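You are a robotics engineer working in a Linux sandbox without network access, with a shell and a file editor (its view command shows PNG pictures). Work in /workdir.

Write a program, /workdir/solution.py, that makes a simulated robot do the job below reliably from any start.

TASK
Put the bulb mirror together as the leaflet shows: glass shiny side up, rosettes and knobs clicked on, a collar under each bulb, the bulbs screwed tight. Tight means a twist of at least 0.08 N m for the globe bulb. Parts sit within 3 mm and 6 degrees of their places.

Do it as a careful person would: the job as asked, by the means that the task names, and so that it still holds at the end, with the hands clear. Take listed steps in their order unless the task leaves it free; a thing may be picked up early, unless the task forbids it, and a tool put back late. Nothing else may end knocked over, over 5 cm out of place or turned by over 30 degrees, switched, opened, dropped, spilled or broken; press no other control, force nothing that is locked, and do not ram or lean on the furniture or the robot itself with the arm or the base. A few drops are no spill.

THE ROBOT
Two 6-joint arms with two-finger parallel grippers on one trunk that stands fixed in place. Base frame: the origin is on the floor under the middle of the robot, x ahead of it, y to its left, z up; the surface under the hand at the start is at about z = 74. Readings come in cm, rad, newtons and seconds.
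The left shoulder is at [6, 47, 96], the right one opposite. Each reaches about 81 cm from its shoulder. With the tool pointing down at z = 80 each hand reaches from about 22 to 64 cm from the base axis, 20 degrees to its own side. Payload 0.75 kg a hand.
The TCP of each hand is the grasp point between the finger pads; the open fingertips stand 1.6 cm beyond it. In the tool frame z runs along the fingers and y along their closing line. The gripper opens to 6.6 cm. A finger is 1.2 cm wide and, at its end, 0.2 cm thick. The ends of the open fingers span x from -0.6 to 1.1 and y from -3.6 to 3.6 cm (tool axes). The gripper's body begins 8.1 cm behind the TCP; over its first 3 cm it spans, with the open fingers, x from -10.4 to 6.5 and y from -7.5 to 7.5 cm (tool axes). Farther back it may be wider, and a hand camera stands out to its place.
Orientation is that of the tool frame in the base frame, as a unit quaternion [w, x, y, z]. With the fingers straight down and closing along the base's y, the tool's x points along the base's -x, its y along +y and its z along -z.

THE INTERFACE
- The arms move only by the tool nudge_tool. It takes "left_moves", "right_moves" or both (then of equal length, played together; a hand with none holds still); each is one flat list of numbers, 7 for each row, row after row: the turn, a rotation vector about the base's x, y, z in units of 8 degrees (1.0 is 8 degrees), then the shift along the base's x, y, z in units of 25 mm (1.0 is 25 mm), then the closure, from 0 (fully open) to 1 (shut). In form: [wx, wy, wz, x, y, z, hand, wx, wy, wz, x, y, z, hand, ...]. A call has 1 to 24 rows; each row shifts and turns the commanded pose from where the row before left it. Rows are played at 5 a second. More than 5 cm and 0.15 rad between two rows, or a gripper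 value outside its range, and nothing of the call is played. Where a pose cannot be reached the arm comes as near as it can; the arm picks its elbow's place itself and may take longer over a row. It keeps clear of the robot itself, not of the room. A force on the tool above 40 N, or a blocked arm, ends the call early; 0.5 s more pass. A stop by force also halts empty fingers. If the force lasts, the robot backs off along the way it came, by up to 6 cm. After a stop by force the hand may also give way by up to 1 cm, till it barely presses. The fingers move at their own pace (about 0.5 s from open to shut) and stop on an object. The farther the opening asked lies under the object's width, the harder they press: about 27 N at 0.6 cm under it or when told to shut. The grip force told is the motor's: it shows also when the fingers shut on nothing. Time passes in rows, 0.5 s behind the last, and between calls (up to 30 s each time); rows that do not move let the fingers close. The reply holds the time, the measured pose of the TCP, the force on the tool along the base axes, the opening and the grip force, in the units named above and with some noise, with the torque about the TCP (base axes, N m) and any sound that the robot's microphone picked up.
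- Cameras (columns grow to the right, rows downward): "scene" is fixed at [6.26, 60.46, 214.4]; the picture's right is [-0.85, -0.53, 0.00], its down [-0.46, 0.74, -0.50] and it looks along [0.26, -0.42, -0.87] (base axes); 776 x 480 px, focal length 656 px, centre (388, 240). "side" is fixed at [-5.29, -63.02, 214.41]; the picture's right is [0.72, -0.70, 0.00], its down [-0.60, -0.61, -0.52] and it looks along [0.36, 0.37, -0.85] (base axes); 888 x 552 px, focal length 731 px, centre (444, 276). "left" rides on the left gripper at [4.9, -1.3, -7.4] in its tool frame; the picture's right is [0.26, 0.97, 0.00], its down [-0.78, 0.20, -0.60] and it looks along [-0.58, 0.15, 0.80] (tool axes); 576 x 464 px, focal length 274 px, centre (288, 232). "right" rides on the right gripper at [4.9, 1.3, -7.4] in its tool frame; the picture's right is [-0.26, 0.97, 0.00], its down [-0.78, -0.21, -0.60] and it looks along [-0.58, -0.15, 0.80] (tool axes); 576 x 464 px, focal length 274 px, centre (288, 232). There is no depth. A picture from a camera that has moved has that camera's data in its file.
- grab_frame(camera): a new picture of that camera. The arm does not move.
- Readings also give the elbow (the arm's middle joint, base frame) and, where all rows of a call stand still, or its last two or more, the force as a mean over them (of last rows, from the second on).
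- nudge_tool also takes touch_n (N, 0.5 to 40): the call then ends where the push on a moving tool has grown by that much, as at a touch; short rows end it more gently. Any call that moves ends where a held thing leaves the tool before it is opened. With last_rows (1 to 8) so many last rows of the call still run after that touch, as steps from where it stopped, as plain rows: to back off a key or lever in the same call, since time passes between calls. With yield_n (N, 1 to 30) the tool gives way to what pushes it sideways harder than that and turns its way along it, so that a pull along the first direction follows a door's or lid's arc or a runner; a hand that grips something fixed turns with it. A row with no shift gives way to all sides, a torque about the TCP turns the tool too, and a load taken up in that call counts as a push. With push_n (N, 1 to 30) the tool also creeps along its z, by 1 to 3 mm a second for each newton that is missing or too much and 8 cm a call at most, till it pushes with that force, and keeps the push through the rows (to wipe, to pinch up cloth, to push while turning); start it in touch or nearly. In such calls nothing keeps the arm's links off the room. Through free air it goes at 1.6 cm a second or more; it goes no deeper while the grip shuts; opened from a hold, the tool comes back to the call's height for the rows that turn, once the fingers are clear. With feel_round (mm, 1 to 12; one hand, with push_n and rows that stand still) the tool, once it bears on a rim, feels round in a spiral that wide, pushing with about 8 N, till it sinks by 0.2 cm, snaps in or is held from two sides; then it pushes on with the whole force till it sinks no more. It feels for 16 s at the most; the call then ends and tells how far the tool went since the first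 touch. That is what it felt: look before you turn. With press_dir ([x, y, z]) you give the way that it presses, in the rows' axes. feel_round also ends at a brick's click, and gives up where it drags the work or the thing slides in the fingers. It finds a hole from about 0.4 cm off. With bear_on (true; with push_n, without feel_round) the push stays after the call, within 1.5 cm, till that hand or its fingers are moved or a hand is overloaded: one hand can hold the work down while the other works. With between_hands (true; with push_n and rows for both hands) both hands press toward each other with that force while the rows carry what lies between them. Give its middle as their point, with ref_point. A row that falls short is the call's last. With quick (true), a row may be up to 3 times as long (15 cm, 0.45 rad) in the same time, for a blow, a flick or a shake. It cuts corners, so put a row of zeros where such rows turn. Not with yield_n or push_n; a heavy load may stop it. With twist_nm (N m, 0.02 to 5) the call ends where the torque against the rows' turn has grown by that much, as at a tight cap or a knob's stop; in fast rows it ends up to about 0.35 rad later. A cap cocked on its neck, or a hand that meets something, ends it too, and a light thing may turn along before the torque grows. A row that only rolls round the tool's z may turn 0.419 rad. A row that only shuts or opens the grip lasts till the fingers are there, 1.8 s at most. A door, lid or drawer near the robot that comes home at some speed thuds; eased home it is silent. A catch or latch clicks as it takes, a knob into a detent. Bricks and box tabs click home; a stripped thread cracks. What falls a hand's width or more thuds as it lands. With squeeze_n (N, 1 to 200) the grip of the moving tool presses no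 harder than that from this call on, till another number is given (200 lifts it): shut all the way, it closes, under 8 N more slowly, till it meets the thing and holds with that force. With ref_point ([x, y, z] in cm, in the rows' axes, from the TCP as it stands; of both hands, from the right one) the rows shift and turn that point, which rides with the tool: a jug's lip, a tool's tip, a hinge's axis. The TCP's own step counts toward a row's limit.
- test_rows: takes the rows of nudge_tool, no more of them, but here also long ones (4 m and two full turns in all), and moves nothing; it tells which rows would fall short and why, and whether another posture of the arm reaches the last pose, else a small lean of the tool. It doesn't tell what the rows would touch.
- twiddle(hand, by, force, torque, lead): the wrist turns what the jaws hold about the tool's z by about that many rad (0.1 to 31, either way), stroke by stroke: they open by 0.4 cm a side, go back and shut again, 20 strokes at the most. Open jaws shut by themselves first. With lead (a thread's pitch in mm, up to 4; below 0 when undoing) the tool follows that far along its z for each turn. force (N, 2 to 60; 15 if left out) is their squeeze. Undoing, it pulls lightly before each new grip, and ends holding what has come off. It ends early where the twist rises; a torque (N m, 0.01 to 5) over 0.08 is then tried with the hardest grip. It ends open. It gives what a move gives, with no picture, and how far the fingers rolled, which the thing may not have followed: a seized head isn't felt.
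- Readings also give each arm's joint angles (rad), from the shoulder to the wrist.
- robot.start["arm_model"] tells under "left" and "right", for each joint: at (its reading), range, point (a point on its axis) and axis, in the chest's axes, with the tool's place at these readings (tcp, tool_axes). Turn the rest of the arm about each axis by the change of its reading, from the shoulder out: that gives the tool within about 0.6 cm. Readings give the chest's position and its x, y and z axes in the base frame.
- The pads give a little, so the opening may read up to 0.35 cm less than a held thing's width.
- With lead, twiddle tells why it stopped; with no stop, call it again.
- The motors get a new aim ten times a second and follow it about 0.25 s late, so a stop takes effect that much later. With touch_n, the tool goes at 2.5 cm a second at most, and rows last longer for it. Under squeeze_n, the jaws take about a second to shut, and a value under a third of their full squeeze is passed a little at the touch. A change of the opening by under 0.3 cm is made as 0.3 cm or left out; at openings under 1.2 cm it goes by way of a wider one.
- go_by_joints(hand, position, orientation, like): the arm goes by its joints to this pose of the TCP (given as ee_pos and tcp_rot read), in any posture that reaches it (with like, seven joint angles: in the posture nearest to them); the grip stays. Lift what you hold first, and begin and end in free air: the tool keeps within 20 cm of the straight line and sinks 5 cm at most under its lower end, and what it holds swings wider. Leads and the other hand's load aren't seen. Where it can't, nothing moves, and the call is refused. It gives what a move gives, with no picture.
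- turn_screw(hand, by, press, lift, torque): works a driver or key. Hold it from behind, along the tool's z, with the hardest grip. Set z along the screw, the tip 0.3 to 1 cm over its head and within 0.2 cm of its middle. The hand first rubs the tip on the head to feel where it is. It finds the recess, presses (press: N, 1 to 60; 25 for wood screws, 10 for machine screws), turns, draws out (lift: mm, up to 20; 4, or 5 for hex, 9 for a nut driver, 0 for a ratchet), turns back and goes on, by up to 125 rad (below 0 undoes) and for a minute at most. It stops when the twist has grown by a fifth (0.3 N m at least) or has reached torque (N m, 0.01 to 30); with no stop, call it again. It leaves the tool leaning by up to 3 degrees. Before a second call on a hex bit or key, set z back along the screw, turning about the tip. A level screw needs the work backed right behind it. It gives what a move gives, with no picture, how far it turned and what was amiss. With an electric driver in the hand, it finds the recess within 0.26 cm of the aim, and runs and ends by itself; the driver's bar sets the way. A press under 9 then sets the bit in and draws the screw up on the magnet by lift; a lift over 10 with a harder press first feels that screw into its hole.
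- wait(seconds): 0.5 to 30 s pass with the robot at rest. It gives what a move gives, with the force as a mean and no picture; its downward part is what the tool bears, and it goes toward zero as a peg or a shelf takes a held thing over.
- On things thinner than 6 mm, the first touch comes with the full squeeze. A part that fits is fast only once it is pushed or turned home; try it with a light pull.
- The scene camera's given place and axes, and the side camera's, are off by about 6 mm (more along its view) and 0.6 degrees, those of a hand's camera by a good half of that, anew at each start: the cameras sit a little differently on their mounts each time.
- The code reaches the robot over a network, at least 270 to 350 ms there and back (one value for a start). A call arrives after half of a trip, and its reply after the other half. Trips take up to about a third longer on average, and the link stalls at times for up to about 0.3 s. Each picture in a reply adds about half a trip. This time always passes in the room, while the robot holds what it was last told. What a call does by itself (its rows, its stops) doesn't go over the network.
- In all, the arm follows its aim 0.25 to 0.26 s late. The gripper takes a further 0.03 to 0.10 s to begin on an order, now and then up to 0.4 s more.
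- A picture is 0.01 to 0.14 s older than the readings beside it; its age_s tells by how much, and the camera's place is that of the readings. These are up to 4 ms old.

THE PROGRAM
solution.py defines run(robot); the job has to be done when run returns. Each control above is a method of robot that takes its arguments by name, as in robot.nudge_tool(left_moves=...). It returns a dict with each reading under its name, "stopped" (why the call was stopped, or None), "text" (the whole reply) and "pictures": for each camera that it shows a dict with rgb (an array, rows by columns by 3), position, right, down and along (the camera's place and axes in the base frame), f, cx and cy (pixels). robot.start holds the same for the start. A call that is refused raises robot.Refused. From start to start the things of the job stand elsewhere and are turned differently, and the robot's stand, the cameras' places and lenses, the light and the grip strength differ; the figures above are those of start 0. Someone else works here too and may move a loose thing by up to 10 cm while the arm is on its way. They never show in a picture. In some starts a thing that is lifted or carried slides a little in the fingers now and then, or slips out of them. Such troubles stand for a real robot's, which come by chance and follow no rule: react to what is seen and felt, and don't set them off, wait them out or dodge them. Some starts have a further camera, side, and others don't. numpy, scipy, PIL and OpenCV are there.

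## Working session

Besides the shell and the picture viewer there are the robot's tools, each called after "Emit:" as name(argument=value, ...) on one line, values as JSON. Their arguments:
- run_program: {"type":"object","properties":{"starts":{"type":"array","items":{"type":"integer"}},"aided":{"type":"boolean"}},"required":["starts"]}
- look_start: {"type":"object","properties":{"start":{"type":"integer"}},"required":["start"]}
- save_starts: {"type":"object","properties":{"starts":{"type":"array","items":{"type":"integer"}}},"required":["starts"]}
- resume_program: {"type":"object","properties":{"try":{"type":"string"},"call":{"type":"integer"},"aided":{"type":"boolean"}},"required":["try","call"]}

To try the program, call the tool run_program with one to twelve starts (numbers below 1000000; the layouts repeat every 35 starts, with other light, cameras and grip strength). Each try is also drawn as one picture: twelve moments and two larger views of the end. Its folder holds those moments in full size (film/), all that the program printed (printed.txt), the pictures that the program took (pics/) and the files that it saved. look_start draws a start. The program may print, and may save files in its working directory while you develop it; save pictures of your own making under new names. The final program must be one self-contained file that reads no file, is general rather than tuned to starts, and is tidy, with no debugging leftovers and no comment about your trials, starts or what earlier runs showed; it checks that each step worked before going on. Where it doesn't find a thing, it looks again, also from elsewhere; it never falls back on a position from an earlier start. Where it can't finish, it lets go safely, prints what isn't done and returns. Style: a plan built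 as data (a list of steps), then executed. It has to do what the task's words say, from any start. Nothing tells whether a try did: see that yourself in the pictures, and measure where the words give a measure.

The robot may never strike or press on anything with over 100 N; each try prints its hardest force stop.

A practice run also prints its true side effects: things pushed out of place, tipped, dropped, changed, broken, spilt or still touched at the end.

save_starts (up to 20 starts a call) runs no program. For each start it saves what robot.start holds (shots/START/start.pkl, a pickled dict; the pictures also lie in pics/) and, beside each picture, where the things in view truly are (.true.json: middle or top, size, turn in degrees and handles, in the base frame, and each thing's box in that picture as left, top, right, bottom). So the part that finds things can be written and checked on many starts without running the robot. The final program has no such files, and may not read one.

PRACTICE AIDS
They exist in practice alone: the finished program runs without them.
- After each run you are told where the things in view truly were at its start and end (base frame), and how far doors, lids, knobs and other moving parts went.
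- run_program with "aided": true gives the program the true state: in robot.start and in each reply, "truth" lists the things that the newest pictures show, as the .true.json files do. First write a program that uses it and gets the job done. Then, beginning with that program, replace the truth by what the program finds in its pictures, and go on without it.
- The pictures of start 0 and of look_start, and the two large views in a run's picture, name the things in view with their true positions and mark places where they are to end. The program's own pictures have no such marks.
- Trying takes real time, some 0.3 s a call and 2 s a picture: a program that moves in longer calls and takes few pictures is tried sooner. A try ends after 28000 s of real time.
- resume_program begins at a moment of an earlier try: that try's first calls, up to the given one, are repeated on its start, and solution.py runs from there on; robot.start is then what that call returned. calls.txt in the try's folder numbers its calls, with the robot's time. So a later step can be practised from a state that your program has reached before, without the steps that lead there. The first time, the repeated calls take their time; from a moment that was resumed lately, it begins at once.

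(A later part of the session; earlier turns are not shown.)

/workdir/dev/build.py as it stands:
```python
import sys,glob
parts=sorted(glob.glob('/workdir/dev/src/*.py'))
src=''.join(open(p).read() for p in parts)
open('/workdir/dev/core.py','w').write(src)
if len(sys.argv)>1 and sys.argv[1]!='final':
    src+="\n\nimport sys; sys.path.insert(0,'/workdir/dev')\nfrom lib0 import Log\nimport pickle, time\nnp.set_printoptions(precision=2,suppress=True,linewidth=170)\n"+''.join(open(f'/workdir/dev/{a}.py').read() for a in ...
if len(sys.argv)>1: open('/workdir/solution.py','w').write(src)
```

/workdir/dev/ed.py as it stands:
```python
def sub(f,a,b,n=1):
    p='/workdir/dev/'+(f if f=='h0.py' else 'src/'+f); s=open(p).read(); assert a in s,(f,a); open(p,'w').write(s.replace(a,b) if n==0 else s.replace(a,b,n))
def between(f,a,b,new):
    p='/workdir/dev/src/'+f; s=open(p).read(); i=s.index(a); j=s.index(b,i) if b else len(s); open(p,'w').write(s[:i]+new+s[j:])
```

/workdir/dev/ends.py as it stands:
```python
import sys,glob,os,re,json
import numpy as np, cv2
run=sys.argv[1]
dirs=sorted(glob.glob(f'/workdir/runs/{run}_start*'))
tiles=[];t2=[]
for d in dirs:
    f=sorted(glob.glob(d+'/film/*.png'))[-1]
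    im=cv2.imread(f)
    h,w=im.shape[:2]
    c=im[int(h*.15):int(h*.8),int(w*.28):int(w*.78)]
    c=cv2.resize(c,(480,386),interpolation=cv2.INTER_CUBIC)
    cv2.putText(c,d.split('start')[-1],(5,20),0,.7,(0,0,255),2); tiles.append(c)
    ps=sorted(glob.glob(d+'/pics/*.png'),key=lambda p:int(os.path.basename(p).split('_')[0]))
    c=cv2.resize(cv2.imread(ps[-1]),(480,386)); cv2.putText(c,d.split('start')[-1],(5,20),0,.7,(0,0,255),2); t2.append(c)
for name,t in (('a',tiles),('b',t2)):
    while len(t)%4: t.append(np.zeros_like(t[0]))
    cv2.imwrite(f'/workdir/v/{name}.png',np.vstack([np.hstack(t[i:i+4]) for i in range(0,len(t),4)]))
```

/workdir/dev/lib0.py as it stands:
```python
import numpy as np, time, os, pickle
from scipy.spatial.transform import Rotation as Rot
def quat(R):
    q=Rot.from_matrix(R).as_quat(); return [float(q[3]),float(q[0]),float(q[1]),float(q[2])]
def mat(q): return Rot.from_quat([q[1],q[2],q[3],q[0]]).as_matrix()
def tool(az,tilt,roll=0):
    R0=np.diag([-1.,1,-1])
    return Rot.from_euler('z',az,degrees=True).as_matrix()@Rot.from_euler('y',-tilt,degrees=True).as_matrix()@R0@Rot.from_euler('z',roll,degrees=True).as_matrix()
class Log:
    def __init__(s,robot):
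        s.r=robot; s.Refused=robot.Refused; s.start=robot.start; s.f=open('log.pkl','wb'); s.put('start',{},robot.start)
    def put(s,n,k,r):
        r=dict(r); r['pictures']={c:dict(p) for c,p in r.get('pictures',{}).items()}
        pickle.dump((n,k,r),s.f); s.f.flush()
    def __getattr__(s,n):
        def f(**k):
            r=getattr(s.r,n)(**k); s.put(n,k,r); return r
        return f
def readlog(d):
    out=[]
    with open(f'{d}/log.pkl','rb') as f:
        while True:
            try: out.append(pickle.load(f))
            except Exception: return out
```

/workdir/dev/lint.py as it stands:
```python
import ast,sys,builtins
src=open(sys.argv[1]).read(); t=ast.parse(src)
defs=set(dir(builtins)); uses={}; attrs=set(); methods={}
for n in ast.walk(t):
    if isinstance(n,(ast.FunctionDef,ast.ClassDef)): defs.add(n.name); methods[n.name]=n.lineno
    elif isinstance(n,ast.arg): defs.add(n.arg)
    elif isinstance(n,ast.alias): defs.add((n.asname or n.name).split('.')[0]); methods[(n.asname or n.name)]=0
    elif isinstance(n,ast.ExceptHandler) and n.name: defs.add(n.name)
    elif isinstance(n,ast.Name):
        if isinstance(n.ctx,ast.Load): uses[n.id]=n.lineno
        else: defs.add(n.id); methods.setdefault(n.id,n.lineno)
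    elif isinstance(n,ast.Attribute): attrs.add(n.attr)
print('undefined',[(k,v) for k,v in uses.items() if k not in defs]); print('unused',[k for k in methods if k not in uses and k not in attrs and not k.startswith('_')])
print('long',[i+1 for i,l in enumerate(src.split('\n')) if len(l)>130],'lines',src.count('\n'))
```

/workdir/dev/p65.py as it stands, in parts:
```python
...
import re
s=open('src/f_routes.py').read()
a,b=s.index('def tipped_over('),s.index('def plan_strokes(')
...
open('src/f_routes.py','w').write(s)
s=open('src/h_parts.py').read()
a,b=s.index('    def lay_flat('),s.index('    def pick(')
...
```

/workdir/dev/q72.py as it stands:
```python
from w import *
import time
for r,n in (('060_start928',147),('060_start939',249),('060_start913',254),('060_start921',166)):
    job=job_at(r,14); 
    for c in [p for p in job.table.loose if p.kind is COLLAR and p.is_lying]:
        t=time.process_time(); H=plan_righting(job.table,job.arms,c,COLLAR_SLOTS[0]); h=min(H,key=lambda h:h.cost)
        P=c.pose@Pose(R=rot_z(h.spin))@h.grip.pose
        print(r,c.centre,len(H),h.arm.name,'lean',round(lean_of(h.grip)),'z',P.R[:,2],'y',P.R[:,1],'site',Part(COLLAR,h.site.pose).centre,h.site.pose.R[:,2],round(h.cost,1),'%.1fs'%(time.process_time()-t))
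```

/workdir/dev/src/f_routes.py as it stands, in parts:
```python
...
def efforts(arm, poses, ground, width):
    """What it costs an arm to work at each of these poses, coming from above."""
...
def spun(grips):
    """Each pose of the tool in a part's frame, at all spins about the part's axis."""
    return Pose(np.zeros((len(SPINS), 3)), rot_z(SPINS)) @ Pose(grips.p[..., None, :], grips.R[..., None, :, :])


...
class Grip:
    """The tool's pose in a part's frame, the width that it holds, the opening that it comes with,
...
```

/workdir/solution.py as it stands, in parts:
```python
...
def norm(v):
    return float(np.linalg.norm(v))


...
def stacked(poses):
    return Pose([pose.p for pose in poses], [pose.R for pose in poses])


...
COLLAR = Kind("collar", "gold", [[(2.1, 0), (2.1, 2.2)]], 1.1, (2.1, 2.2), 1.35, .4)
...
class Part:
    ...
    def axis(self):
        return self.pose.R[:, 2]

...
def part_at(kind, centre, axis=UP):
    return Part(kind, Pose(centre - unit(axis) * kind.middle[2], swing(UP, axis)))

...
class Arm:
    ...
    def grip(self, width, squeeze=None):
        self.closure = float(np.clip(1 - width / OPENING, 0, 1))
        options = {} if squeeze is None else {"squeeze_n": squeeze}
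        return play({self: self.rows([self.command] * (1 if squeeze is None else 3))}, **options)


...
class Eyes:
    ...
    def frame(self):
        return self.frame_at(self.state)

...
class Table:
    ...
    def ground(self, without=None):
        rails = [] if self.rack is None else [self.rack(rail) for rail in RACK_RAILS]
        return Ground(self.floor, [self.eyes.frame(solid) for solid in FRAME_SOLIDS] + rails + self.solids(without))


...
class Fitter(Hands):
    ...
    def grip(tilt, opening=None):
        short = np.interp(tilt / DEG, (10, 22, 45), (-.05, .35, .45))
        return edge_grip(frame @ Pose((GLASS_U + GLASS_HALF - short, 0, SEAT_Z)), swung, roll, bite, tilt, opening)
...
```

```bash
cd /workdir/dev; python3 build.py final; python3 lint.py ../solution.py; diff final_v4.py ../solution.py; awk 'length>130 {print FILENAME": "FNR": "$0}' ../solution.py
```

```text
undefined []
unused ['run']
long [2141] lines 2763
227a228,231
>     def is_lying(self):
>         return abs(self.axis[2]) < .6
> 
>     @property
1093c1097,1101
<         best = max(fits, key=lambda part: part.match - .06 * (part is not fits[0]))
---
>         if kind is COLLAR and .1 < max(part.match for part in fits) < .85:
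>             raised = centre * (1, 1, 0) + UP * (resting_heights(frame, centre)[0] + kind.radius)
>             fits += [fit_part(views, part_at(kind, raised, level(azimuth * DEG)), reaches=(.8, .55, .3, .2, .12, .08))
>                      for azimuth in range(0, 360, 45)]
>         best = max(fits, key=lambda part: part.match - .06 * (part is not fits[0]) - .04 * part.is_lying)
1715a1724,1744
> def plan_righting(table, arms, collar, slot):
>     """Hops that take a collar off its edge and leave it at a free place nearby, so far turned over that it drops flat."""
>     ground = table.ground(without=collar)
>     spots = collar.centre + box(*[np.arange(-9, 9.1, 1.5)] * 2, (0,))
>     heights = ground.around(spots[:, None] + np.vstack([ring(radius, 0) for radius in (0, 1.3, 2.6)]))[..., 1]
>     spots[:, 2] = heights.max(1) + COLLAR.radius
>     remoteness = np.linalg.norm(spots - collar.centre, axis=1) + .6 * np.linalg.norm((spots - table.eyes.frame.p)[:, :2], axis=1)
>     nearest = np.argsort(remoteness + 50 * np.ptp(heights, axis=1) + 100 * (heights.max(1) > WALL_Z + .3))[:9:4]
>     sites = [Site(part_at(COLLAR, spot, face * (UP + .7 * level(azimuth))).pose)
>              for spot in spots[nearest] for face in (1, -1) for azimuth in SPINS[::3]]
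>     hops = []
>     for arm, side, lean in itertools.product(arms, (1, -1), range(50, 131, 10)):
>         pose = pose_with(TIP - (0, 0, .8), COLLAR.middle, tool_axes(0, side * lean * DEG))
>         grip = Grip(pose, 2 * COLLAR.radius, 2 * COLLAR.radius + 1.2, 0, np.inf)
>         taking, leaving = (efforts(arm, poses, ground, grip.opening) + 20 * poses.R[..., 2, 1] ** 2 + 4 * poses.R[..., 2, 2] + 4
>                            for poses in (collar.pose @ spun(pose), stacked([site.pose @ spun(pose) for site in sites])))
>         hops.append(Hop(arm, collar, grip, SPINS[taking.argmin()], sites[leaving.min(1).argmin()], slot,
>                         taking.min() + leaving.min()))
>     return [hop for hop in hops if np.isfinite(hop.cost)]
> 
> 
2013c2042
<         for _ in range(8):
---
>         for attempt in range(8):
2026c2055,2057
<             elif self.pick(hop):
---
>             elif slot.kind is COLLAR and hop.part.is_lying:
>                 self.lay_flat(hop)
>             elif self.pick(hop, choosy=attempt < 2 and slot.kind is not BULB):
2033c2064,2067
<         """The first hop of the easiest route; the harder that is for a bulb, the more means are thought of."""
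---
>         """The first hop of the easiest route; a collar on its edge comes first, as it could roll away.
> 
>         The harder the route is for a bulb, the more means are thought of.
>         """
2039c2073,2075
<         hops = plan_hops(table, arms, parts, slot, grips_of(slot.kind))
---
>         on_edge = [part for part in parts if part.kind is COLLAR and part.is_lying]
>         hops = [hop for collar in on_edge for hop in plan_righting(table, arms, collar, slot)] \
>             or plan_hops(table, arms, [part for part in parts if part not in on_edge], slot, grips_of(slot.kind))
2043c2079
<             hops += [hop for part in parts if part.axis[2] < .6 for hop in plan_rolls(table, arms, part, slot)]
---
>             hops += [hop for part in parts if part.is_lying for hop in plan_rolls(table, arms, part, slot)]
2117,2118c2153,2162
<     def pick(self, hop):
<         """Takes up a part, and tells whether it was where it was thought to be."""
---
>     def lay_flat(self, hop):
>         """Takes up a collar that stands on its edge and lays it on a face."""
>         if self.pick(hop, choosy=False):
>             self.put(hop, [hop.site])
>             left = self.table.loose.pop()
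>             flat = part_at(COLLAR, left.centre - left.axis * np.sign(left.axis[2]) * 1.2)
>             self.table.loose.append(Part(COLLAR, flat.pose, UNSURE))
> 
>     def pick(self, hop, choosy):
>         """Takes up a part and tells whether it is held. If choosy, it sets back one that is not seen to sit well."""
2136,2137c2180,2185
<         self.check_load(arm, grip)
<         return True
---
>         if self.check_load(arm, grip) or not choosy:
>             return True
>         arm.creep(TIP, arm.pose(TIP) - UP * 2.3, speed=2, loaded=True)
>         self.let_go(arm, grip.opening)
>         table.loose.append(Part(seen.kind, seen.pose, UNSURE))
>         return False
../solution.py: 2141:         """Rolls a lying bulb to the hop's site. The fingertips close loosely round its globe, the leading one well clear of it."""
```

```bash
cd /workdir/dev; cat > p66.py <<'E'
from ed import *
sub('h_parts.py','''The fingertips close loosely round its globe, the leading one well clear of it."""''','''The fingertips close loosely round its globe, the leading one well clear."""''')
sub('h_parts.py','''            left = self.table.loose.pop()
            flat = part_at(COLLAR, left.centre - left.axis * np.sign(left.axis[2]) * 1.2)
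''','''            leaning = self.table.loose.pop()
            flat = part_at(COLLAR, leaning.centre - leaning.axis * np.sign(leaning.axis[2]) * 1.2)
''')
sub('f_routes.py','''        taking, leaving = (efforts(arm, poses, ground, grip.opening) + 20 * poses.R[..., 2, 1] ** 2 + 4 * poses.R[..., 2, 2] + 4
                           for poses in (collar.pose @ spun(pose), stacked([site.pose @ spun(pose) for site in sites])))
''','''        taking = costs(arm, collar.pose @ spun(pose))
        leaving = costs(arm, stacked([site.pose @ spun(pose) for site in sites]))
''')
sub('f_routes.py','''        grip = Grip(pose, 2 * COLLAR.radius, 2 * COLLAR.radius + 1.2, 0, np.inf)
''','''        grip = Grip(pose, 2 * COLLAR.radius, opening, 0, np.inf)
''')
sub('f_routes.py','''    hops = []
    for arm, side, lean in''','''
    def costs(arm, poses):
        """The closing line is best level, and the fingers upright."""
        return efforts(arm, poses, ground, opening) + 20 * poses.R[..., 2, 1] ** 2 + 4 * (1 + poses.R[..., 2, 2])

    hops = []
    for arm, side, lean in''')
sub('f_routes.py','''    ground = table.ground(without=collar)
    spots = collar''','''    ground, opening = table.ground(without=collar), 2 * COLLAR.radius + 1.2
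    spots = collar''')
sub('f_routes.py','''    remoteness = np.linalg.norm(spots - collar.centre, axis=1) + .6 * np.linalg.norm((spots - table.eyes.frame.p)[:, :2], axis=1)
''','''    remoteness = np.linalg.norm(spots - collar.centre, axis=1) + .6 * np.hypot(*(spots - table.eyes.frame.p).T[:2])
''')
E
PYTHONPATH=. python3 p66.py; python3 build.py final; python3 lint.py ../solution.py; python3 q72.py | head -4; cp ../solution.py final_v5.py; cp -r src src_bak13_v5; grep -n "open(\|pickle\|truth\|import" ../solution.py
```

```text
undefined []
unused ['run']
long [] lines 2768
060_start928 [ 39.49 -24.41  76.58] 16 right lean 120 z [ 0.36 -0.31 -0.88] y [ 0.64  0.77 -0.01] site [ 36.49 -21.41  76.9 ] [-0.    0.57 -0.82] 1.4 1.5s
060_start928 [40.27 10.88 79.16] 24 left lean 120 z [ 0.41  0.26 -0.87] y [-0.45  0.89  0.06] site [41.77 15.38 79.32] [ 0.57  0.   -0.82] 1.3 1.3s
060_start939 [ 46.3  -29.46  76.71] 17 right lean 70 z [-0.14 -0.32 -0.94] y [-0.81  0.58 -0.08] site [ 46.3  -24.96  76.9 ] [ 0.29 -0.5   0.82] 1.6 1.1s
060_start939 [50.91  4.74 79.13] 18 left lean 60 z [ 0.1  -0.52 -0.85] y [-0.99 -0.07 -0.07] site [52.41  4.74 79.32] [ 0.5  -0.29  0.82] 1.5 1.0s
7:import copy
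8:import itertools
9:from collections import Counter
10:from contextlib import suppress
11:from dataclasses import dataclass
12:from functools import cache, partial
14:import cv2
15:import numpy as np
16:from scipy.spatial.transform import Rotation
```

Emit:
run_program(starts=[945,946,949,953,958,959,962,965,969,973,975,979], aided=false)

```text
start 945: the program ran to its end; ended at 2495 s after 1102 calls; force stops 0; side effects: none; picture: runs/062_start945/film.png
truly, at the start (base frame, cm): bulb mirror frame middle [45.3, -5.1, 76.8], turned -90.0 degrees; square looking glass middle [51.3, 26.0, 76.8], turned -91.0 degrees; bulb collar middle [37.4, -28.8, 75.9], turned -65.0 degrees; bulb collar middle [40.8, -37.5, 75.9], turned -90.0 degrees; bulb collar middle [42.6, -44.1, 75.9], turned -21.0 degrees; bulb collar middle [28.5, -28.8, 75.6], turned 130.0 degrees; bulb collar middle [29.6, -37.5, 75.9], turned 6.0 degrees; bulb collar middle [32.3, -45.0, 75.9], turned 160.0 degrees; globe bulb middle [52.6, -30.1, 76.5], turned -165.0 degrees; globe bulb middle [64.8, -34.4, 75.7], turned -179.0 degrees; globe bulb middle [62.7, -48.1, 76.0], turned 160.0 degrees; globe bulb middle [46.4, -27.2, 76.2], turned -97.0 degrees; globe bulb middle [49.8, -37.5, 78.6], turned -90.0 degrees; globe bulb middle [49.8, -44.1, 78.6], turned -90.0 degrees; corner rosette middle [35.3, 35.7, 75.5], turned -165.0 degrees; corner rosette middle [33.7, 28.3, 75.5], turned -169.0 degrees
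truly, at the end (base frame, cm): bulb mirror frame middle [45.2, -5.1, 76.8], turned -90.0 degrees; square looking glass middle [47.8, -5.1, 78.6], turned -90.0 degrees; bulb collar middle [56.3, 9.6, 78.3], turned -16.0 degrees; bulb collar middle [47.8, 9.7, 78.3], turned -21.0 degrees; bulb collar middle [56.2, -19.9, 78.3], turned -121.0 degrees; bulb collar middle [39.2, 9.6, 78.3], turned 30.0 degrees; bulb collar middle [39.3, -19.9, 78.3], turned 67.0 degrees; bulb collar middle [47.8, -19.8, 78.3], turned -170.0 degrees; globe bulb middle [39.2, 9.7, 81.3], turned 82.0 degrees; globe bulb middle [47.7, -19.9, 81.3], turned -133.0 degrees; globe bulb middle [47.7, 9.7, 81.3], turned -145.0 degrees; globe bulb middle [39.2, -19.9, 81.3], turned 149.0 degrees; globe bulb middle [56.2, 9.7, 81.3], turned -10.0 degrees; globe bulb middle [56.2, -19.9, 81.3], turned -31.0 degrees; corner rosette middle [37.7, -15.2, 79.5], turned -105.0 degrees; corner rosette middle [37.7, 5.0, 79.5], turned 101.0 degrees
The mirror is put together.

start 946: the program ran to its end; ended at 2294 s after 1037 calls; force stops 0; side effects: none; picture: runs/062_start946/film.png
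truly, at the start (base frame, cm): bulb mirror frame middle [43.0, -4.7, 76.8], turned -89.0 degrees; square looking glass middle [50.5, 26.3, 76.8], turned -90.0 degrees; bulb collar middle [40.8, -30.9, 75.9], turned -90.0 degrees; bulb collar middle [42.3, -38.3, 75.9], turned 90.0 degrees; bulb collar middle [37.9, -45.6, 75.9], turned -157.0 degrees; bulb collar middle [33.8, -30.9, 75.9], turned -90.0 degrees; bulb collar middle [33.8, -37.5, 75.9], turned -90.0 degrees; bulb collar middle [29.1, -44.8, 75.8], turned 43.0 degrees; globe bulb middle [67.2, -32.0, 75.7], turned -107.0 degrees; globe bulb middle [58.5, -40.1, 77.2], turned -54.0 degrees; globe bulb middle [58.0, -51.6, 75.7], turned -134.0 degrees; globe bulb middle [49.8, -30.9, 78.6], turned -90.0 degrees; globe bulb middle [49.8, -37.5, 78.6], turned -90.0 degrees; globe bulb middle [54.0, -51.5, 75.7], turned -163.0 degrees; corner rosette middle [35.9, 35.7, 75.5], turned -66.0 degrees; corner rosette middle [37.4, 28.9, 75.5], turned -90.0 degrees
truly, at the end (base frame, cm): bulb mirror frame middle [43.0, -4.7, 76.8], turned -89.0 degrees; square looking glass middle [45.6, -4.8, 78.6], turned -89.0 degrees; bulb collar middle [54.2, -19.5, 78.3], turned -93.0 degrees; bulb collar middle [53.8, 10.2, 78.3], turned 159.0 degrees; bulb collar middle [45.3, 10.1, 78.3], turned 170.0 degrees; bulb collar middle [45.7, -19.5, 78.3], turned -80.0 degrees; bulb collar middle [36.8, 10.0, 78.3], turned 127.0 degrees; bulb collar middle [37.2, -19.7, 78.3], turned 92.0 degrees; globe bulb middle [45.3, 10.1, 81.3], turned -77.0 degrees; globe bulb middle [36.8, 10.0, 81.3], turned -119.0 degrees; globe bulb middle [45.7, -19.5, 81.3], turned 131.0 degrees; globe bulb middle [54.2, -19.4, 81.3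], turned -100.0 degrees; globe bulb middle [53.8, 10.2, 81.3], turned -150.0 degrees; globe bulb middle [37.2, -19.6, 81.3], turned -15.0 degrees; corner rosette middle [35.6, -14.9, 79.5], turned -26.0 degrees; corner rosette middle [35.3, 5.2, 79.5], turned -169.0 degrees
The mirror is put together.

start 949: the program ran to its end; ended at 2538 s after 1144 calls; force stops 0; side effects: none; picture: runs/062_start949/film.png
truly, at the start (base frame, cm): bulb mirror frame middle [44.7, 0.4, 76.8], turned -92.0 degrees; square looking glass middle [51.4, 31.7, 76.8], turned -92.0 degrees; bulb collar middle [40.8, -25.9, 75.9], turned -90.0 degrees; bulb collar middle [43.5, -32.4, 75.9], turned -88.0 degrees; bulb collar middle [38.5, -41.3, 75.9], turned 13.0 degrees; bulb collar middle [30.7, -26.1, 75.9], turned 1.0 degrees; bulb collar middle [35.1, -33.0, 75.9], turned 173.0 degrees; bulb collar middle [29.7, -42.8, 75.6], turned -133.0 degrees; globe bulb middle [62.2, -22.9, 76.2], turned -1.0 degrees; globe bulb middle [73.3, -29.1, 75.7], turned -177.0 degrees; globe bulb middle [64.0, -44.8, 75.7], turned -140.0 degrees; globe bulb middle [49.8, -25.9, 78.6], turned -90.0 degrees; globe bulb middle [49.8, -32.5, 78.6], turned -90.0 degrees; globe bulb middle [47.4, -52.9, 75.7], turned 55.0 degrees; corner rosette middle [38.7, 40.2, 75.5], turned -92.0 degrees; corner rosette middle [38.4, 34.9, 75.5], turned -92.0 degrees
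truly, at the end (base frame, cm): bulb mirror frame middle [44.7, 0.4, 76.8], turned -92.0 degrees; square looking glass middle [47.2, 0.3, 78.6], turned -92.0 degrees; bulb collar middle [55.2, -14.8, 78.3], turned -49.0 degrees; bulb collar middle [47.6, 15.1, 78.3], turned -30.0 degrees; bulb collar middle [56.1, 14.8, 78.3], turned 71.0 degrees; bulb collar middle [39.2, 15.4, 78.3], turned 12.0 degrees; bulb collar middle [46.7, -14.4, 78.3], turned -168.0 degrees; bulb collar middle [38.2, -14.2, 78.3], turned -55.0 degrees; globe bulb middle [46.7, -14.5, 81.3], turned 139.0 degrees; globe bulb middle [38.2, -14.2, 81.3], turned 18.0 degrees; globe bulb middle [39.1, 15.4, 81.3], turned -111.0 degrees; globe bulb middle [56.1, 14.8, 81.3], turned 24.0 degrees; globe bulb middle [55.2, -14.7, 81.3], turned -51.0 degrees; globe bulb middle [47.6, 15.1, 81.3], turned -138.0 degrees; corner rosette middle [36.7, -9.4, 79.5], turned 138.0 degrees; corner rosette middle [56.9, -10.1, 79.5], turned -154.0 degrees
The mirror is put together.

start 953: the program ran to its end; ended at 2547 s after 1112 calls; force stops 0; side effects: none; picture: runs/062_start953/film.png
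truly, at the start (base frame, cm): bulb mirror frame middle [46.7, 15.6, 76.8], turned -90.0 degrees; square looking glass middle [50.0, 46.3, 76.8], turned -89.0 degrees; bulb collar middle [39.7, -10.8, 75.9], turned -96.0 degrees; bulb collar middle [38.9, -17.3, 75.9], turned -96.0 degrees; bulb collar middle [38.2, -23.9, 75.9], turned -96.0 degrees; bulb collar middle [32.7, -10.0, 75.9], turned -96.0 degrees; bulb collar middle [32.0, -16.6, 75.9], turned -96.0 degrees; bulb collar middle [30.6, -27.0, 75.8], turned -65.0 degrees; globe bulb middle [62.5, -4.1, 75.7], turned 13.0 degrees; globe bulb middle [71.1, -12.2, 75.7], turned 16.0 degrees; globe bulb middle [66.2, -22.1, 75.7], turned 72.0 degrees; globe bulb middle [44.2, -6.4, 76.0], turned 113.0 degrees; globe bulb middle [47.9, -18.4, 78.6], turned -96.0 degrees; globe bulb middle [47.1, -24.9, 78.6], turned -96.0 degrees; corner rosette middle [36.8, 54.0, 75.5], turned -89.0 degrees; corner rosette middle [36.8, 48.7, 75.5], turned -89.0 degrees
truly, at the end (base frame, cm): bulb mirror frame middle [46.6, 15.6, 76.8], turned -91.0 degrees; square looking glass middle [49.2, 15.4, 78.6], turned -91.0 degrees; bulb collar middle [49.4, 30.3, 78.3], turned -107.0 degrees; bulb collar middle [48.9, 0.8, 78.3], turned -18.0 degrees; bulb collar middle [40.9, 30.4, 78.3], turned -102.0 degrees; bulb collar middle [57.9, 30.2, 78.3], turned -67.0 degrees; bulb collar middle [57.5, 0.6, 78.3], turned 23.0 degrees; bulb collar middle [40.5, 0.9, 78.3], turned 174.0 degrees; globe bulb middle [40.4, 0.9, 81.3], turned 9.0 degrees; globe bulb middle [40.9, 30.5, 81.3], turned -155.0 degrees; globe bulb middle [49.4, 30.3, 81.3], turned 180.0 degrees; globe bulb middle [48.9, 0.7, 81.3], turned 61.0 degrees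; globe bulb middle [57.9, 30.2, 81.3], turned 52.0 degrees; globe bulb middle [57.4, 0.6, 81.3], turned -30.0 degrees; corner rosette middle [59.4, 25.5, 79.5], turned 120.0 degrees; corner rosette middle [39.2, 25.8, 79.5], turned -140.0 degrees
set the rosette at (-7.6, -10.1): the rosette is no longer where it was
The mirror is put together.

start 958: the program ran to its end; ended at 2386 s after 1041 calls; force stops 0; side effects: none; picture: runs/062_start958/film.png
truly, at the start (base frame, cm): bulb mirror frame middle [45.0, -5.7, 76.8], turned -90.0 degrees; square looking glass middle [53.8, 27.0, 76.8], turned -91.0 degrees; bulb collar middle [41.5, -28.1, 75.9], turned 113.0 degrees; bulb collar middle [40.8, -37.5, 75.9], turned -90.0 degrees; bulb collar middle [39.4, -43.9, 75.9], turned 134.0 degrees; bulb collar middle [33.8, -30.9, 75.9], turned -90.0 degrees; bulb collar middle [33.8, -37.5, 75.9], turned -90.0 degrees; bulb collar middle [31.0, -48.3, 75.7], turned -41.0 degrees; globe bulb middle [56.8, -30.9, 78.6], turned -90.0 degrees; globe bulb middle [68.1, -48.5, 75.7], turned -28.0 degrees; globe bulb middle [71.3, -44.5, 75.7], turned 142.0 degrees; globe bulb middle [49.8, -30.9, 78.6], turned -90.0 degrees; globe bulb middle [49.8, -37.5, 78.6], turned -90.0 degrees; globe bulb middle [49.8, -44.1, 78.6], turned -90.0 degrees; corner rosette middle [40.9, 35.2, 75.5], turned -91.0 degrees; corner rosette middle [40.8, 29.9, 75.5], turned -91.0 degrees
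truly, at the end (base frame, cm): bulb mirror frame middle [44.9, -5.7, 76.8], turned -90.0 degrees; square looking glass middle [47.4, -5.7, 78.6], turned -90.0 degrees; bulb collar middle [55.9, -20.5, 78.3], turned -157.0 degrees; bulb collar middle [56.0, 9.1, 78.3], turned -14.0 degrees; bulb collar middle [47.4, -20.5, 78.3], turned 164.0 degrees; bulb collar middle [39.0, 9.2, 78.3], turned 29.0 degrees; bulb collar middle [38.9, -20.4, 78.3], turned -30.0 degrees; bulb collar middle [47.5, 9.1, 78.3], turned 129.0 degrees; globe bulb middle [55.9, -20.5, 81.3], turned -71.0 degrees; globe bulb middle [39.0, 9.2, 81.3], turned 52.0 degrees; globe bulb middle [38.9, -20.4, 81.3], turned 162.0 degrees; globe bulb middle [56.0, 9.1, 81.3], turned -30.0 degrees; globe bulb middle [47.5, 9.1, 81.3], turned 40.0 degrees; globe bulb middle [47.4, -20.5, 81.3], turned -5.0 degrees; corner rosette middle [37.3, -15.7, 79.5], turned -81.0 degrees; corner rosette middle [37.4, 4.4, 79.5], turned -111.0 degrees
The mirror is put together.

start 959: the program ran to its end; ended at 2599 s after 1109 calls; force stops 0; side effects: none; picture: runs/062_start959/film.png
truly, at the start (base frame, cm): bulb mirror frame middle [45.9, 0.1, 76.8], turned -89.0 degrees; square looking glass middle [50.5, 31.3, 76.8], turned -90.0 degrees; bulb collar middle [39.5, -26.0, 75.9], turned -91.0 degrees; bulb collar middle [39.4, -32.6, 75.9], turned -91.0 degrees; bulb collar middle [39.3, -39.2, 75.9], turned -91.0 degrees; bulb collar middle [32.5, -25.9, 75.9], turned -91.0 degrees; bulb collar middle [32.4, -32.5, 75.9], turned -91.0 degrees; bulb collar middle [28.9, -43.4, 75.6], turned -152.0 degrees; globe bulb middle [67.6, -35.4, 75.7], turned 16.0 degrees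; globe bulb middle [50.2, -21.4, 76.0], turned 145.0 degrees; globe bulb middle [69.4, -23.4, 75.7], turned 67.0 degrees; globe bulb middle [44.9, -28.2, 76.5], turned -113.0 degrees; globe bulb middle [48.4, -32.7, 78.6], turned -91.0 degrees; globe bulb middle [48.3, -39.3, 78.6], turned -91.0 degrees; corner rosette middle [39.6, 40.7, 75.5], turned 96.0 degrees; corner rosette middle [34.6, 40.5, 75.5], turned -121.0 degrees
truly, at the end (base frame, cm): bulb mirror frame middle [45.9, 0.1, 76.8], turned -89.0 degrees; square looking glass middle [48.5, 0.1, 78.6], turned -89.0 degrees; bulb collar middle [57.1, -14.5, 78.3], turned -31.0 degrees; bulb collar middle [48.3, 14.9, 78.3], turned -48.0 degrees; bulb collar middle [48.6, -14.6, 78.3], turned -42.0 degrees; bulb collar middle [56.7, 15.0, 78.3], turned -41.0 degrees; bulb collar middle [39.8, 14.8, 78.3], turned -71.0 degrees; bulb collar middle [40.1, -14.7, 78.3], turned -92.0 degrees; globe bulb middle [39.7, 14.8, 81.3], turned -83.0 degrees; globe bulb middle [40.1, -14.8, 81.3], turned 142.0 degrees; globe bulb middle [48.6, -14.7, 81.3], turned -134.0 degrees; globe bulb middle [56.7, 15.1, 81.3], turned -176.0 degrees; globe bulb middle [57.1, -14.5, 81.3], turned -11.0 degrees; globe bulb middle [48.2, 14.9, 81.3], turned -2.0 degrees; corner rosette middle [58.6, -9.8, 79.5], turned 36.0 degrees; corner rosette middle [38.5, -10.1, 79.5], turned 97.0 degrees
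The mirror is put together.

start 962: the program ran to its end; ended at 2562 s after 1131 calls; force stops 0; side effects: none; picture: runs/062_start962/film.png
truly, at the start (base frame, cm): bulb mirror frame middle [42.4, -2.5, 76.8], turned -90.0 degrees; square looking glass middle [50.5, 31.3, 76.8], turned -90.0 degrees; bulb collar middle [40.8, -25.9, 75.9], turned -90.0 degrees; bulb collar middle [40.8, -32.5, 75.9], turned -90.0 degrees; bulb collar middle [40.8, -39.1, 75.9], turned -90.0 degrees; bulb collar middle [30.2, -26.0, 75.9], turned 170.0 degrees; bulb collar middle [33.3, -35.1, 75.9], turned -49.0 degrees; bulb collar middle [34.7, -43.4, 75.7], turned 5.0 degrees; globe bulb middle [66.1, -31.3, 75.7], turned 118.0 degrees; globe bulb middle [56.8, -32.5, 78.6], turned -90.0 degrees; globe bulb middle [66.8, -23.8, 75.7], turned 19.0 degrees; globe bulb middle [49.8, -25.9, 78.6], turned -90.0 degrees; globe bulb middle [49.8, -32.5, 78.6], turned -90.0 degrees; globe bulb middle [46.7, -44.0, 76.0], turned -160.0 degrees; corner rosette middle [32.9, 40.7, 75.5], turned -68.0 degrees; corner rosette middle [37.4, 33.9, 75.5], turned -90.0 degrees
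truly, at the end (base frame, cm): bulb mirror frame middle [42.4, -2.6, 76.8], turned -90.0 degrees; square looking glass middle [45.0, -2.7, 78.6], turned -90.0 degrees; bulb collar middle [53.5, 12.1, 78.3], turned -40.0 degrees; bulb collar middle [53.4, -17.4, 78.3], turned -70.0 degrees; bulb collar middle [45.0, 12.2, 78.3], turned -21.0 degrees; bulb collar middle [44.9, -17.4, 78.3], turned 171.0 degrees; bulb collar middle [36.3, -17.4, 78.3], turned 9.0 degrees; bulb collar middle [36.4, 12.2, 78.3], turned 155.0 degrees; globe bulb middle [36.5, 12.2, 81.3], turned -122.0 degrees; globe bulb middle [53.5, 12.2, 81.3], turned -103.0 degrees; globe bulb middle [36.3, -17.4, 81.3], turned -163.0 degrees; globe bulb middle [53.3, -17.4, 81.3], turned 0.0 degrees; globe bulb middle [45.0, 12.2, 81.3], turned 160.0 degrees; globe bulb middle [44.8, -17.4, 81.3], turned -121.0 degrees; corner rosette middle [34.8, -12.6, 79.5], turned 31.0 degrees; corner rosette middle [54.9, -12.7, 79.5], turned -80.0 degrees
The mirror is put together.

start 965: the program ran to its end; ended at 2352 s after 1079 calls; force stops 0; side effects: none; picture: runs/062_start965/film.png
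truly, at the start (base frame, cm): bulb mirror frame middle [45.0, 4.3, 76.8], turned -90.0 degrees; square looking glass middle [50.5, 36.3, 76.8], turned -90.0 degrees; bulb collar middle [39.9, -18.1, 75.9], turned 135.0 degrees; bulb collar middle [41.5, -25.2, 75.9], turned 117.0 degrees; bulb collar middle [43.4, -35.6, 75.9], turned -118.0 degrees; bulb collar middle [33.4, -18.2, 75.9], turned -94.0 degrees; bulb collar middle [33.8, -27.5, 75.9], turned -90.0 degrees; bulb collar middle [29.4, -38.6, 75.6], turned 36.0 degrees; globe bulb middle [70.3, -39.0, 75.7], turned 1.0 degrees; globe bulb middle [71.5, -25.0, 75.7], turned -13.0 degrees; globe bulb middle [57.9, -24.9, 78.6], turned -99.0 degrees; globe bulb middle [49.8, -20.9, 78.6], turned -90.0 degrees; globe bulb middle [49.8, -27.5, 78.6], turned -90.0 degrees; globe bulb middle [49.8, -34.1, 78.6], turned -90.0 degrees; corner rosette middle [37.4, 44.2, 75.5], turned -90.0 degrees; corner rosette middle [37.4, 38.9, 75.5], turned -90.0 degrees
truly, at the end (base frame, cm): bulb mirror frame middle [44.8, 4.2, 76.8], turned -91.0 degrees; square looking glass middle [47.3, 4.2, 78.6], turned -91.0 degrees; bulb collar middle [56.1, 18.9, 78.3], turned 165.0 degrees; bulb collar middle [55.6, -10.7, 78.3], turned 178.0 degrees; bulb collar middle [47.2, -10.6, 78.3], turned -99.0 degrees; bulb collar middle [47.6, 19.0, 78.3], turned -56.0 degrees; bulb collar middle [39.0, 19.0, 78.3], turned -142.0 degrees; bulb collar middle [38.6, -10.5, 78.3], turned 107.0 degrees; globe bulb middle [38.6, -10.5, 81.3], turned -105.0 degrees; globe bulb middle [39.0, 19.1, 81.3], turned -106.0 degrees; globe bulb middle [56.0, 18.8, 81.3], turned -118.0 degrees; globe bulb middle [55.6, -10.8, 81.3],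 turned -126.0 degrees; globe bulb middle [47.5, 19.0, 81.3], turned -160.0 degrees; globe bulb middle [47.1, -10.6, 81.3], turned 161.0 degrees; corner rosette middle [37.4, 14.4, 79.5], turned -141.0 degrees; corner rosette middle [57.3, -6.1, 79.5], turned -160.0 degrees
The mirror is put together.

start 969: the program ran to its end; ended at 2779 s after 1228 calls; force stops 0; side effects: none; picture: runs/062_start969/film.png
truly, at the start (base frame, cm): bulb mirror frame middle [43.5, 4.8, 76.8], turned -88.0 degrees; square looking glass middle [50.5, 36.3, 76.8], turned -90.0 degrees; bulb collar middle [43.6, -19.6, 75.9], turned 111.0 degrees; bulb collar middle [40.8, -27.5, 75.9], turned -90.0 degrees; bulb collar middle [40.8, -34.1, 75.9], turned -90.0 degrees; bulb collar middle [37.6, -19.4, 75.9], turned 93.0 degrees; bulb collar middle [33.8, -27.5, 75.9], turned -90.0 degrees; bulb collar middle [28.6, -33.9, 75.7], turned -153.0 degrees; globe bulb middle [69.7, -26.9, 75.7], turned -26.0 degrees; globe bulb middle [58.1, -15.4, 75.7], turned 91.0 degrees; globe bulb middle [63.4, -27.1, 75.7], turned -1.0 degrees; globe bulb middle [49.8, -20.9, 78.6], turned -90.0 degrees; globe bulb middle [44.8, -28.4, 76.5], turned 162.0 degrees; globe bulb middle [51.9, -43.1, 75.7], turned -98.0 degrees; corner rosette middle [29.9, 38.4, 75.5], turned -153.0 degrees; corner rosette middle [38.9, 45.6, 75.5], turned 114.0 degrees
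truly, at the end (base frame, cm): bulb mirror frame middle [43.6, 4.8, 76.8], turned -88.0 degrees; square looking glass middle [46.1, 4.8, 78.6], turned -88.0 degrees; bulb collar middle [55.0, -9.7, 78.3], turned 149.0 degrees; bulb collar middle [37.2, 19.3, 78.3], turned -6.0 degrees; bulb collar middle [45.6, 19.6, 78.3], turned -50.0 degrees; bulb collar middle [54.1, 19.9, 78.3], turned 134.0 degrees; bulb collar middle [46.6, -9.9, 78.3], turned -80.0 degrees; bulb collar middle [38.1, -10.2, 78.3], turned -126.0 degrees; globe bulb middle [38.1, -10.2, 81.3], turned 141.0 degrees; globe bulb middle [37.1, 19.4, 81.3], turned 60.0 degrees; globe bulb middle [45.6, 19.6, 81.3], turned 53.0 degrees; globe bulb middle [54.1, 19.9, 81.3], turned 56.0 degrees; globe bulb middle [55.1, -9.7, 81.3], turned -30.0 degrees; globe bulb middle [46.6, -9.9, 81.3], turned -33.0 degrees; corner rosette middle [36.3, -5.5, 79.5], turned 67.0 degrees; corner rosette middle [56.5, -4.9, 79.5], turned 174.0 degrees
set the bulb at (-6.0, -14.8): no bulb is within reach
The mirror is put together.

start 973: the program ran to its end; ended at 2666 s after 1240 calls; force stops 0; side effects: none; picture: runs/062_start973/film.png
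truly, at the start (base frame, cm): bulb mirror frame middle [51.6, 0.2, 76.8], turned -88.0 degrees; square looking glass middle [54.6, 31.4, 76.8], turned -92.0 degrees; bulb collar middle [44.7, -24.5, 75.9], turned -157.0 degrees; bulb collar middle [45.8, -32.5, 75.9], turned -90.0 degrees; bulb collar middle [47.3, -41.3, 75.9], turned 91.0 degrees; bulb collar middle [38.8, -25.9, 75.9], turned -90.0 degrees; bulb collar middle [38.8, -32.5, 75.9], turned -90.0 degrees; bulb collar middle [39.9, -41.6, 75.9], turned -65.0 degrees; globe bulb middle [71.5, -21.8, 75.7], turned 161.0 degrees; globe bulb middle [70.8, -29.2, 75.7], turned -130.0 degrees; globe bulb middle [68.4, -39.9, 75.7], turned -111.0 degrees; globe bulb middle [54.8, -25.9, 78.6], turned -90.0 degrees; globe bulb middle [54.8, -32.5, 78.6], turned -90.0 degrees; globe bulb middle [55.2, -49.4, 75.7], turned -160.0 degrees; corner rosette middle [37.7, 40.4, 75.5], turned 175.0 degrees; corner rosette middle [42.4, 39.9, 75.5], turned -98.0 degrees
truly, at the end (base frame, cm): bulb mirror frame middle [51.2, 0.1, 76.8], turned -89.0 degrees; square looking glass middle [53.8, 0.2, 78.6], turned -89.0 degrees; bulb collar middle [62.0, 15.0, 78.3], turned -104.0 degrees; bulb collar middle [62.5, -14.5, 78.3], turned -21.0 degrees; bulb collar middle [53.6, 14.9, 78.3], turned 149.0 degrees; bulb collar middle [54.0, -14.6, 78.3], turned -90.0 degrees; bulb collar middle [45.1, 14.8, 78.3], turned -112.0 degrees; bulb collar middle [45.5, -14.8, 78.3], turned -5.0 degrees; globe bulb middle [45.5, -14.8, 81.3], turned 5.0 degrees; globe bulb middle [54.0, -14.7, 81.3], turned -163.0 degrees; globe bulb middle [53.5, 14.9, 81.3], turned -106.0 degrees; globe bulb middle [62.5, -14.5, 81.3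], turned -163.0 degrees; globe bulb middle [62.0, 15.1, 81.3], turned 178.0 degrees; globe bulb middle [45.0, 14.8, 81.3], turned 60.0 degrees; corner rosette middle [43.8, -10.1, 79.5], turned 14.0 degrees; corner rosette middle [64.0, -9.8, 79.5], turned -169.0 degrees
set the orange knob at (-12.0, -4.5): the orange knob is no longer where it was
The mirror is put together.

start 975: the program ran to its end; ended at 2582 s after 1151 calls; force stops 0; side effects: none; picture: runs/062_start975/film.png
truly, at the start (base frame, cm): bulb mirror frame middle [45.2, 4.9, 76.8], turned -90.0 degrees; square looking glass middle [50.5, 36.3, 76.8], turned -90.0 degrees; bulb collar middle [43.5, -19.2, 75.9], turned -94.0 degrees; bulb collar middle [40.8, -27.5, 75.9], turned -90.0 degrees; bulb collar middle [35.9, -19.7, 75.9], turned 70.0 degrees; bulb collar middle [28.9, -21.6, 75.8], turned 75.0 degrees; bulb collar middle [32.1, -28.5, 75.9], turned -119.0 degrees; bulb collar middle [28.8, -34.7, 75.7], turned 177.0 degrees; globe bulb middle [65.0, -16.4, 75.7], turned 48.0 degrees; globe bulb middle [63.8, -22.9, 75.7], turned 92.0 degrees; globe bulb middle [68.1, -35.6, 75.7], turned 64.0 degrees; globe bulb middle [49.8, -20.9, 78.6], turned -90.0 degrees; globe bulb middle [49.8, -27.5, 78.6], turned -90.0 degrees; globe bulb middle [57.0, -41.7, 75.7], turned 158.0 degrees; corner rosette middle [37.4, 44.2, 75.5], turned -90.0 degrees; corner rosette middle [28.9, 44.3, 75.3], turned 111.0 degrees
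truly, at the end (base frame, cm): bulb mirror frame middle [45.1, 4.8, 76.8], turned -90.0 degrees; square looking glass middle [47.6, 4.8, 78.6], turned -91.0 degrees; bulb collar middle [56.2, 19.6, 78.3], turned -45.0 degrees; bulb collar middle [47.7, 19.6, 78.3], turned -30.0 degrees; bulb collar middle [56.1, -10.0, 78.3], turned 5.0 degrees; bulb collar middle [39.3, 19.6, 78.3], turned -45.0 degrees; bulb collar middle [47.5, -9.9, 78.3], turned -108.0 degrees; bulb collar middle [39.0, -9.9, 78.3], turned -139.0 degrees; globe bulb middle [39.0, -9.9, 81.3], turned -103.0 degrees; globe bulb middle [47.7, 19.6, 81.3], turned -57.0 degrees; globe bulb middle [47.5, -10.0, 81.3], turned 134.0 degrees; globe bulb middle [56.2, 19.6, 81.3], turned -57.0 degrees; globe bulb middle [56.0, -10.0, 81.3], turned -20.0 degrees; globe bulb middle [39.2, 19.7, 81.3], turned 17.0 degrees; corner rosette middle [57.6, -5.3, 79.5], turned -160.0 degrees; corner rosette middle [37.5, -5.2, 79.5], turned -158.0 degrees
set the collar at (-6.0, -14.8): the collar is no longer where it was
The mirror is put together.

start 979: the program ran to its end; ended at 2562 s after 1132 calls; force stops 0; side effects: none; picture: runs/062_start979/film.png
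truly, at the start (base frame, cm): bulb mirror frame middle [45.0, 4.3, 76.8], turned -90.0 degrees; square looking glass middle [52.9, 36.3, 76.8], turned -91.0 degrees; bulb collar middle [38.8, -17.9, 75.9], turned 115.0 degrees; bulb collar middle [40.8, -27.5, 75.9], turned -90.0 degrees; bulb collar middle [41.9, -38.0, 75.8], turned -149.0 degrees; bulb collar middle [32.3, -17.9, 75.9], turned -13.0 degrees; bulb collar middle [33.8, -27.5, 75.9], turned -90.0 degrees; bulb collar middle [33.8, -34.1, 75.9], turned -90.0 degrees; globe bulb middle [57.4, -39.7, 76.0], turned 109.0 degrees; globe bulb middle [62.7, -23.1, 76.0], turned -154.0 degrees; globe bulb middle [67.9, -29.7, 75.7], turned 56.0 degrees; globe bulb middle [46.2, -19.1, 77.1], turned 144.0 degrees; globe bulb middle [49.8, -27.5, 78.6], turned -90.0 degrees; globe bulb middle [49.8, -34.1, 78.6], turned -90.0 degrees; corner rosette middle [40.7, 43.0, 75.5], turned 44.0 degrees; corner rosette middle [32.6, 38.9, 75.5], turned 22.0 degrees
truly, at the end (base frame, cm): bulb mirror frame middle [44.9, 4.2, 76.8], turned -90.0 degrees; square looking glass middle [47.5, 4.1, 78.6], turned -90.0 degrees; bulb collar middle [56.1, 19.0, 78.3], turned 143.0 degrees; bulb collar middle [55.9, -10.6, 78.3], turned -31.0 degrees; bulb collar middle [39.1, 19.0, 78.3], turned -5.0 degrees; bulb collar middle [47.5, 19.0, 78.3], turned 26.0 degrees; bulb collar middle [47.3, -10.6, 78.3], turned -80.0 degrees; bulb collar middle [38.9, -10.5, 78.3], turned -29.0 degrees; globe bulb middle [39.0, 19.0, 81.3], turned -106.0 degrees; globe bulb middle [38.9, -10.6, 81.3], turned -131.0 degrees; globe bulb middle [47.5, 19.0, 81.3], turned 8.0 degrees; globe bulb middle [47.4, -10.6, 81.3], turned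 -167.0 degrees; globe bulb middle [56.0, 18.9, 81.3], turned 9.0 degrees; globe bulb middle [55.9, -10.7, 81.3], turned -89.0 degrees; corner rosette middle [57.5, -5.9, 79.5], turned -27.0 degrees; corner rosette middle [37.3, -5.8, 79.5], turned 73.0 degrees
The mirror is put together.
```

```bash
cd /workdir/dev; cmp /workdir/solution.py /workdir/dev/final_v5.py && echo same; python3 ends.py 062; ls -la /workdir/v/a.png; python3 -m py_compile /workdir/solution.py && echo compiles; grep -nE "open\(|pickle|np\.load|imread|imwrite|truth" /workdir/solution.py | head
```

```text
same
-rw-r--r-- 1 agent agent 3432616 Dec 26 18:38 /workdir/v/a.png
compiles
```

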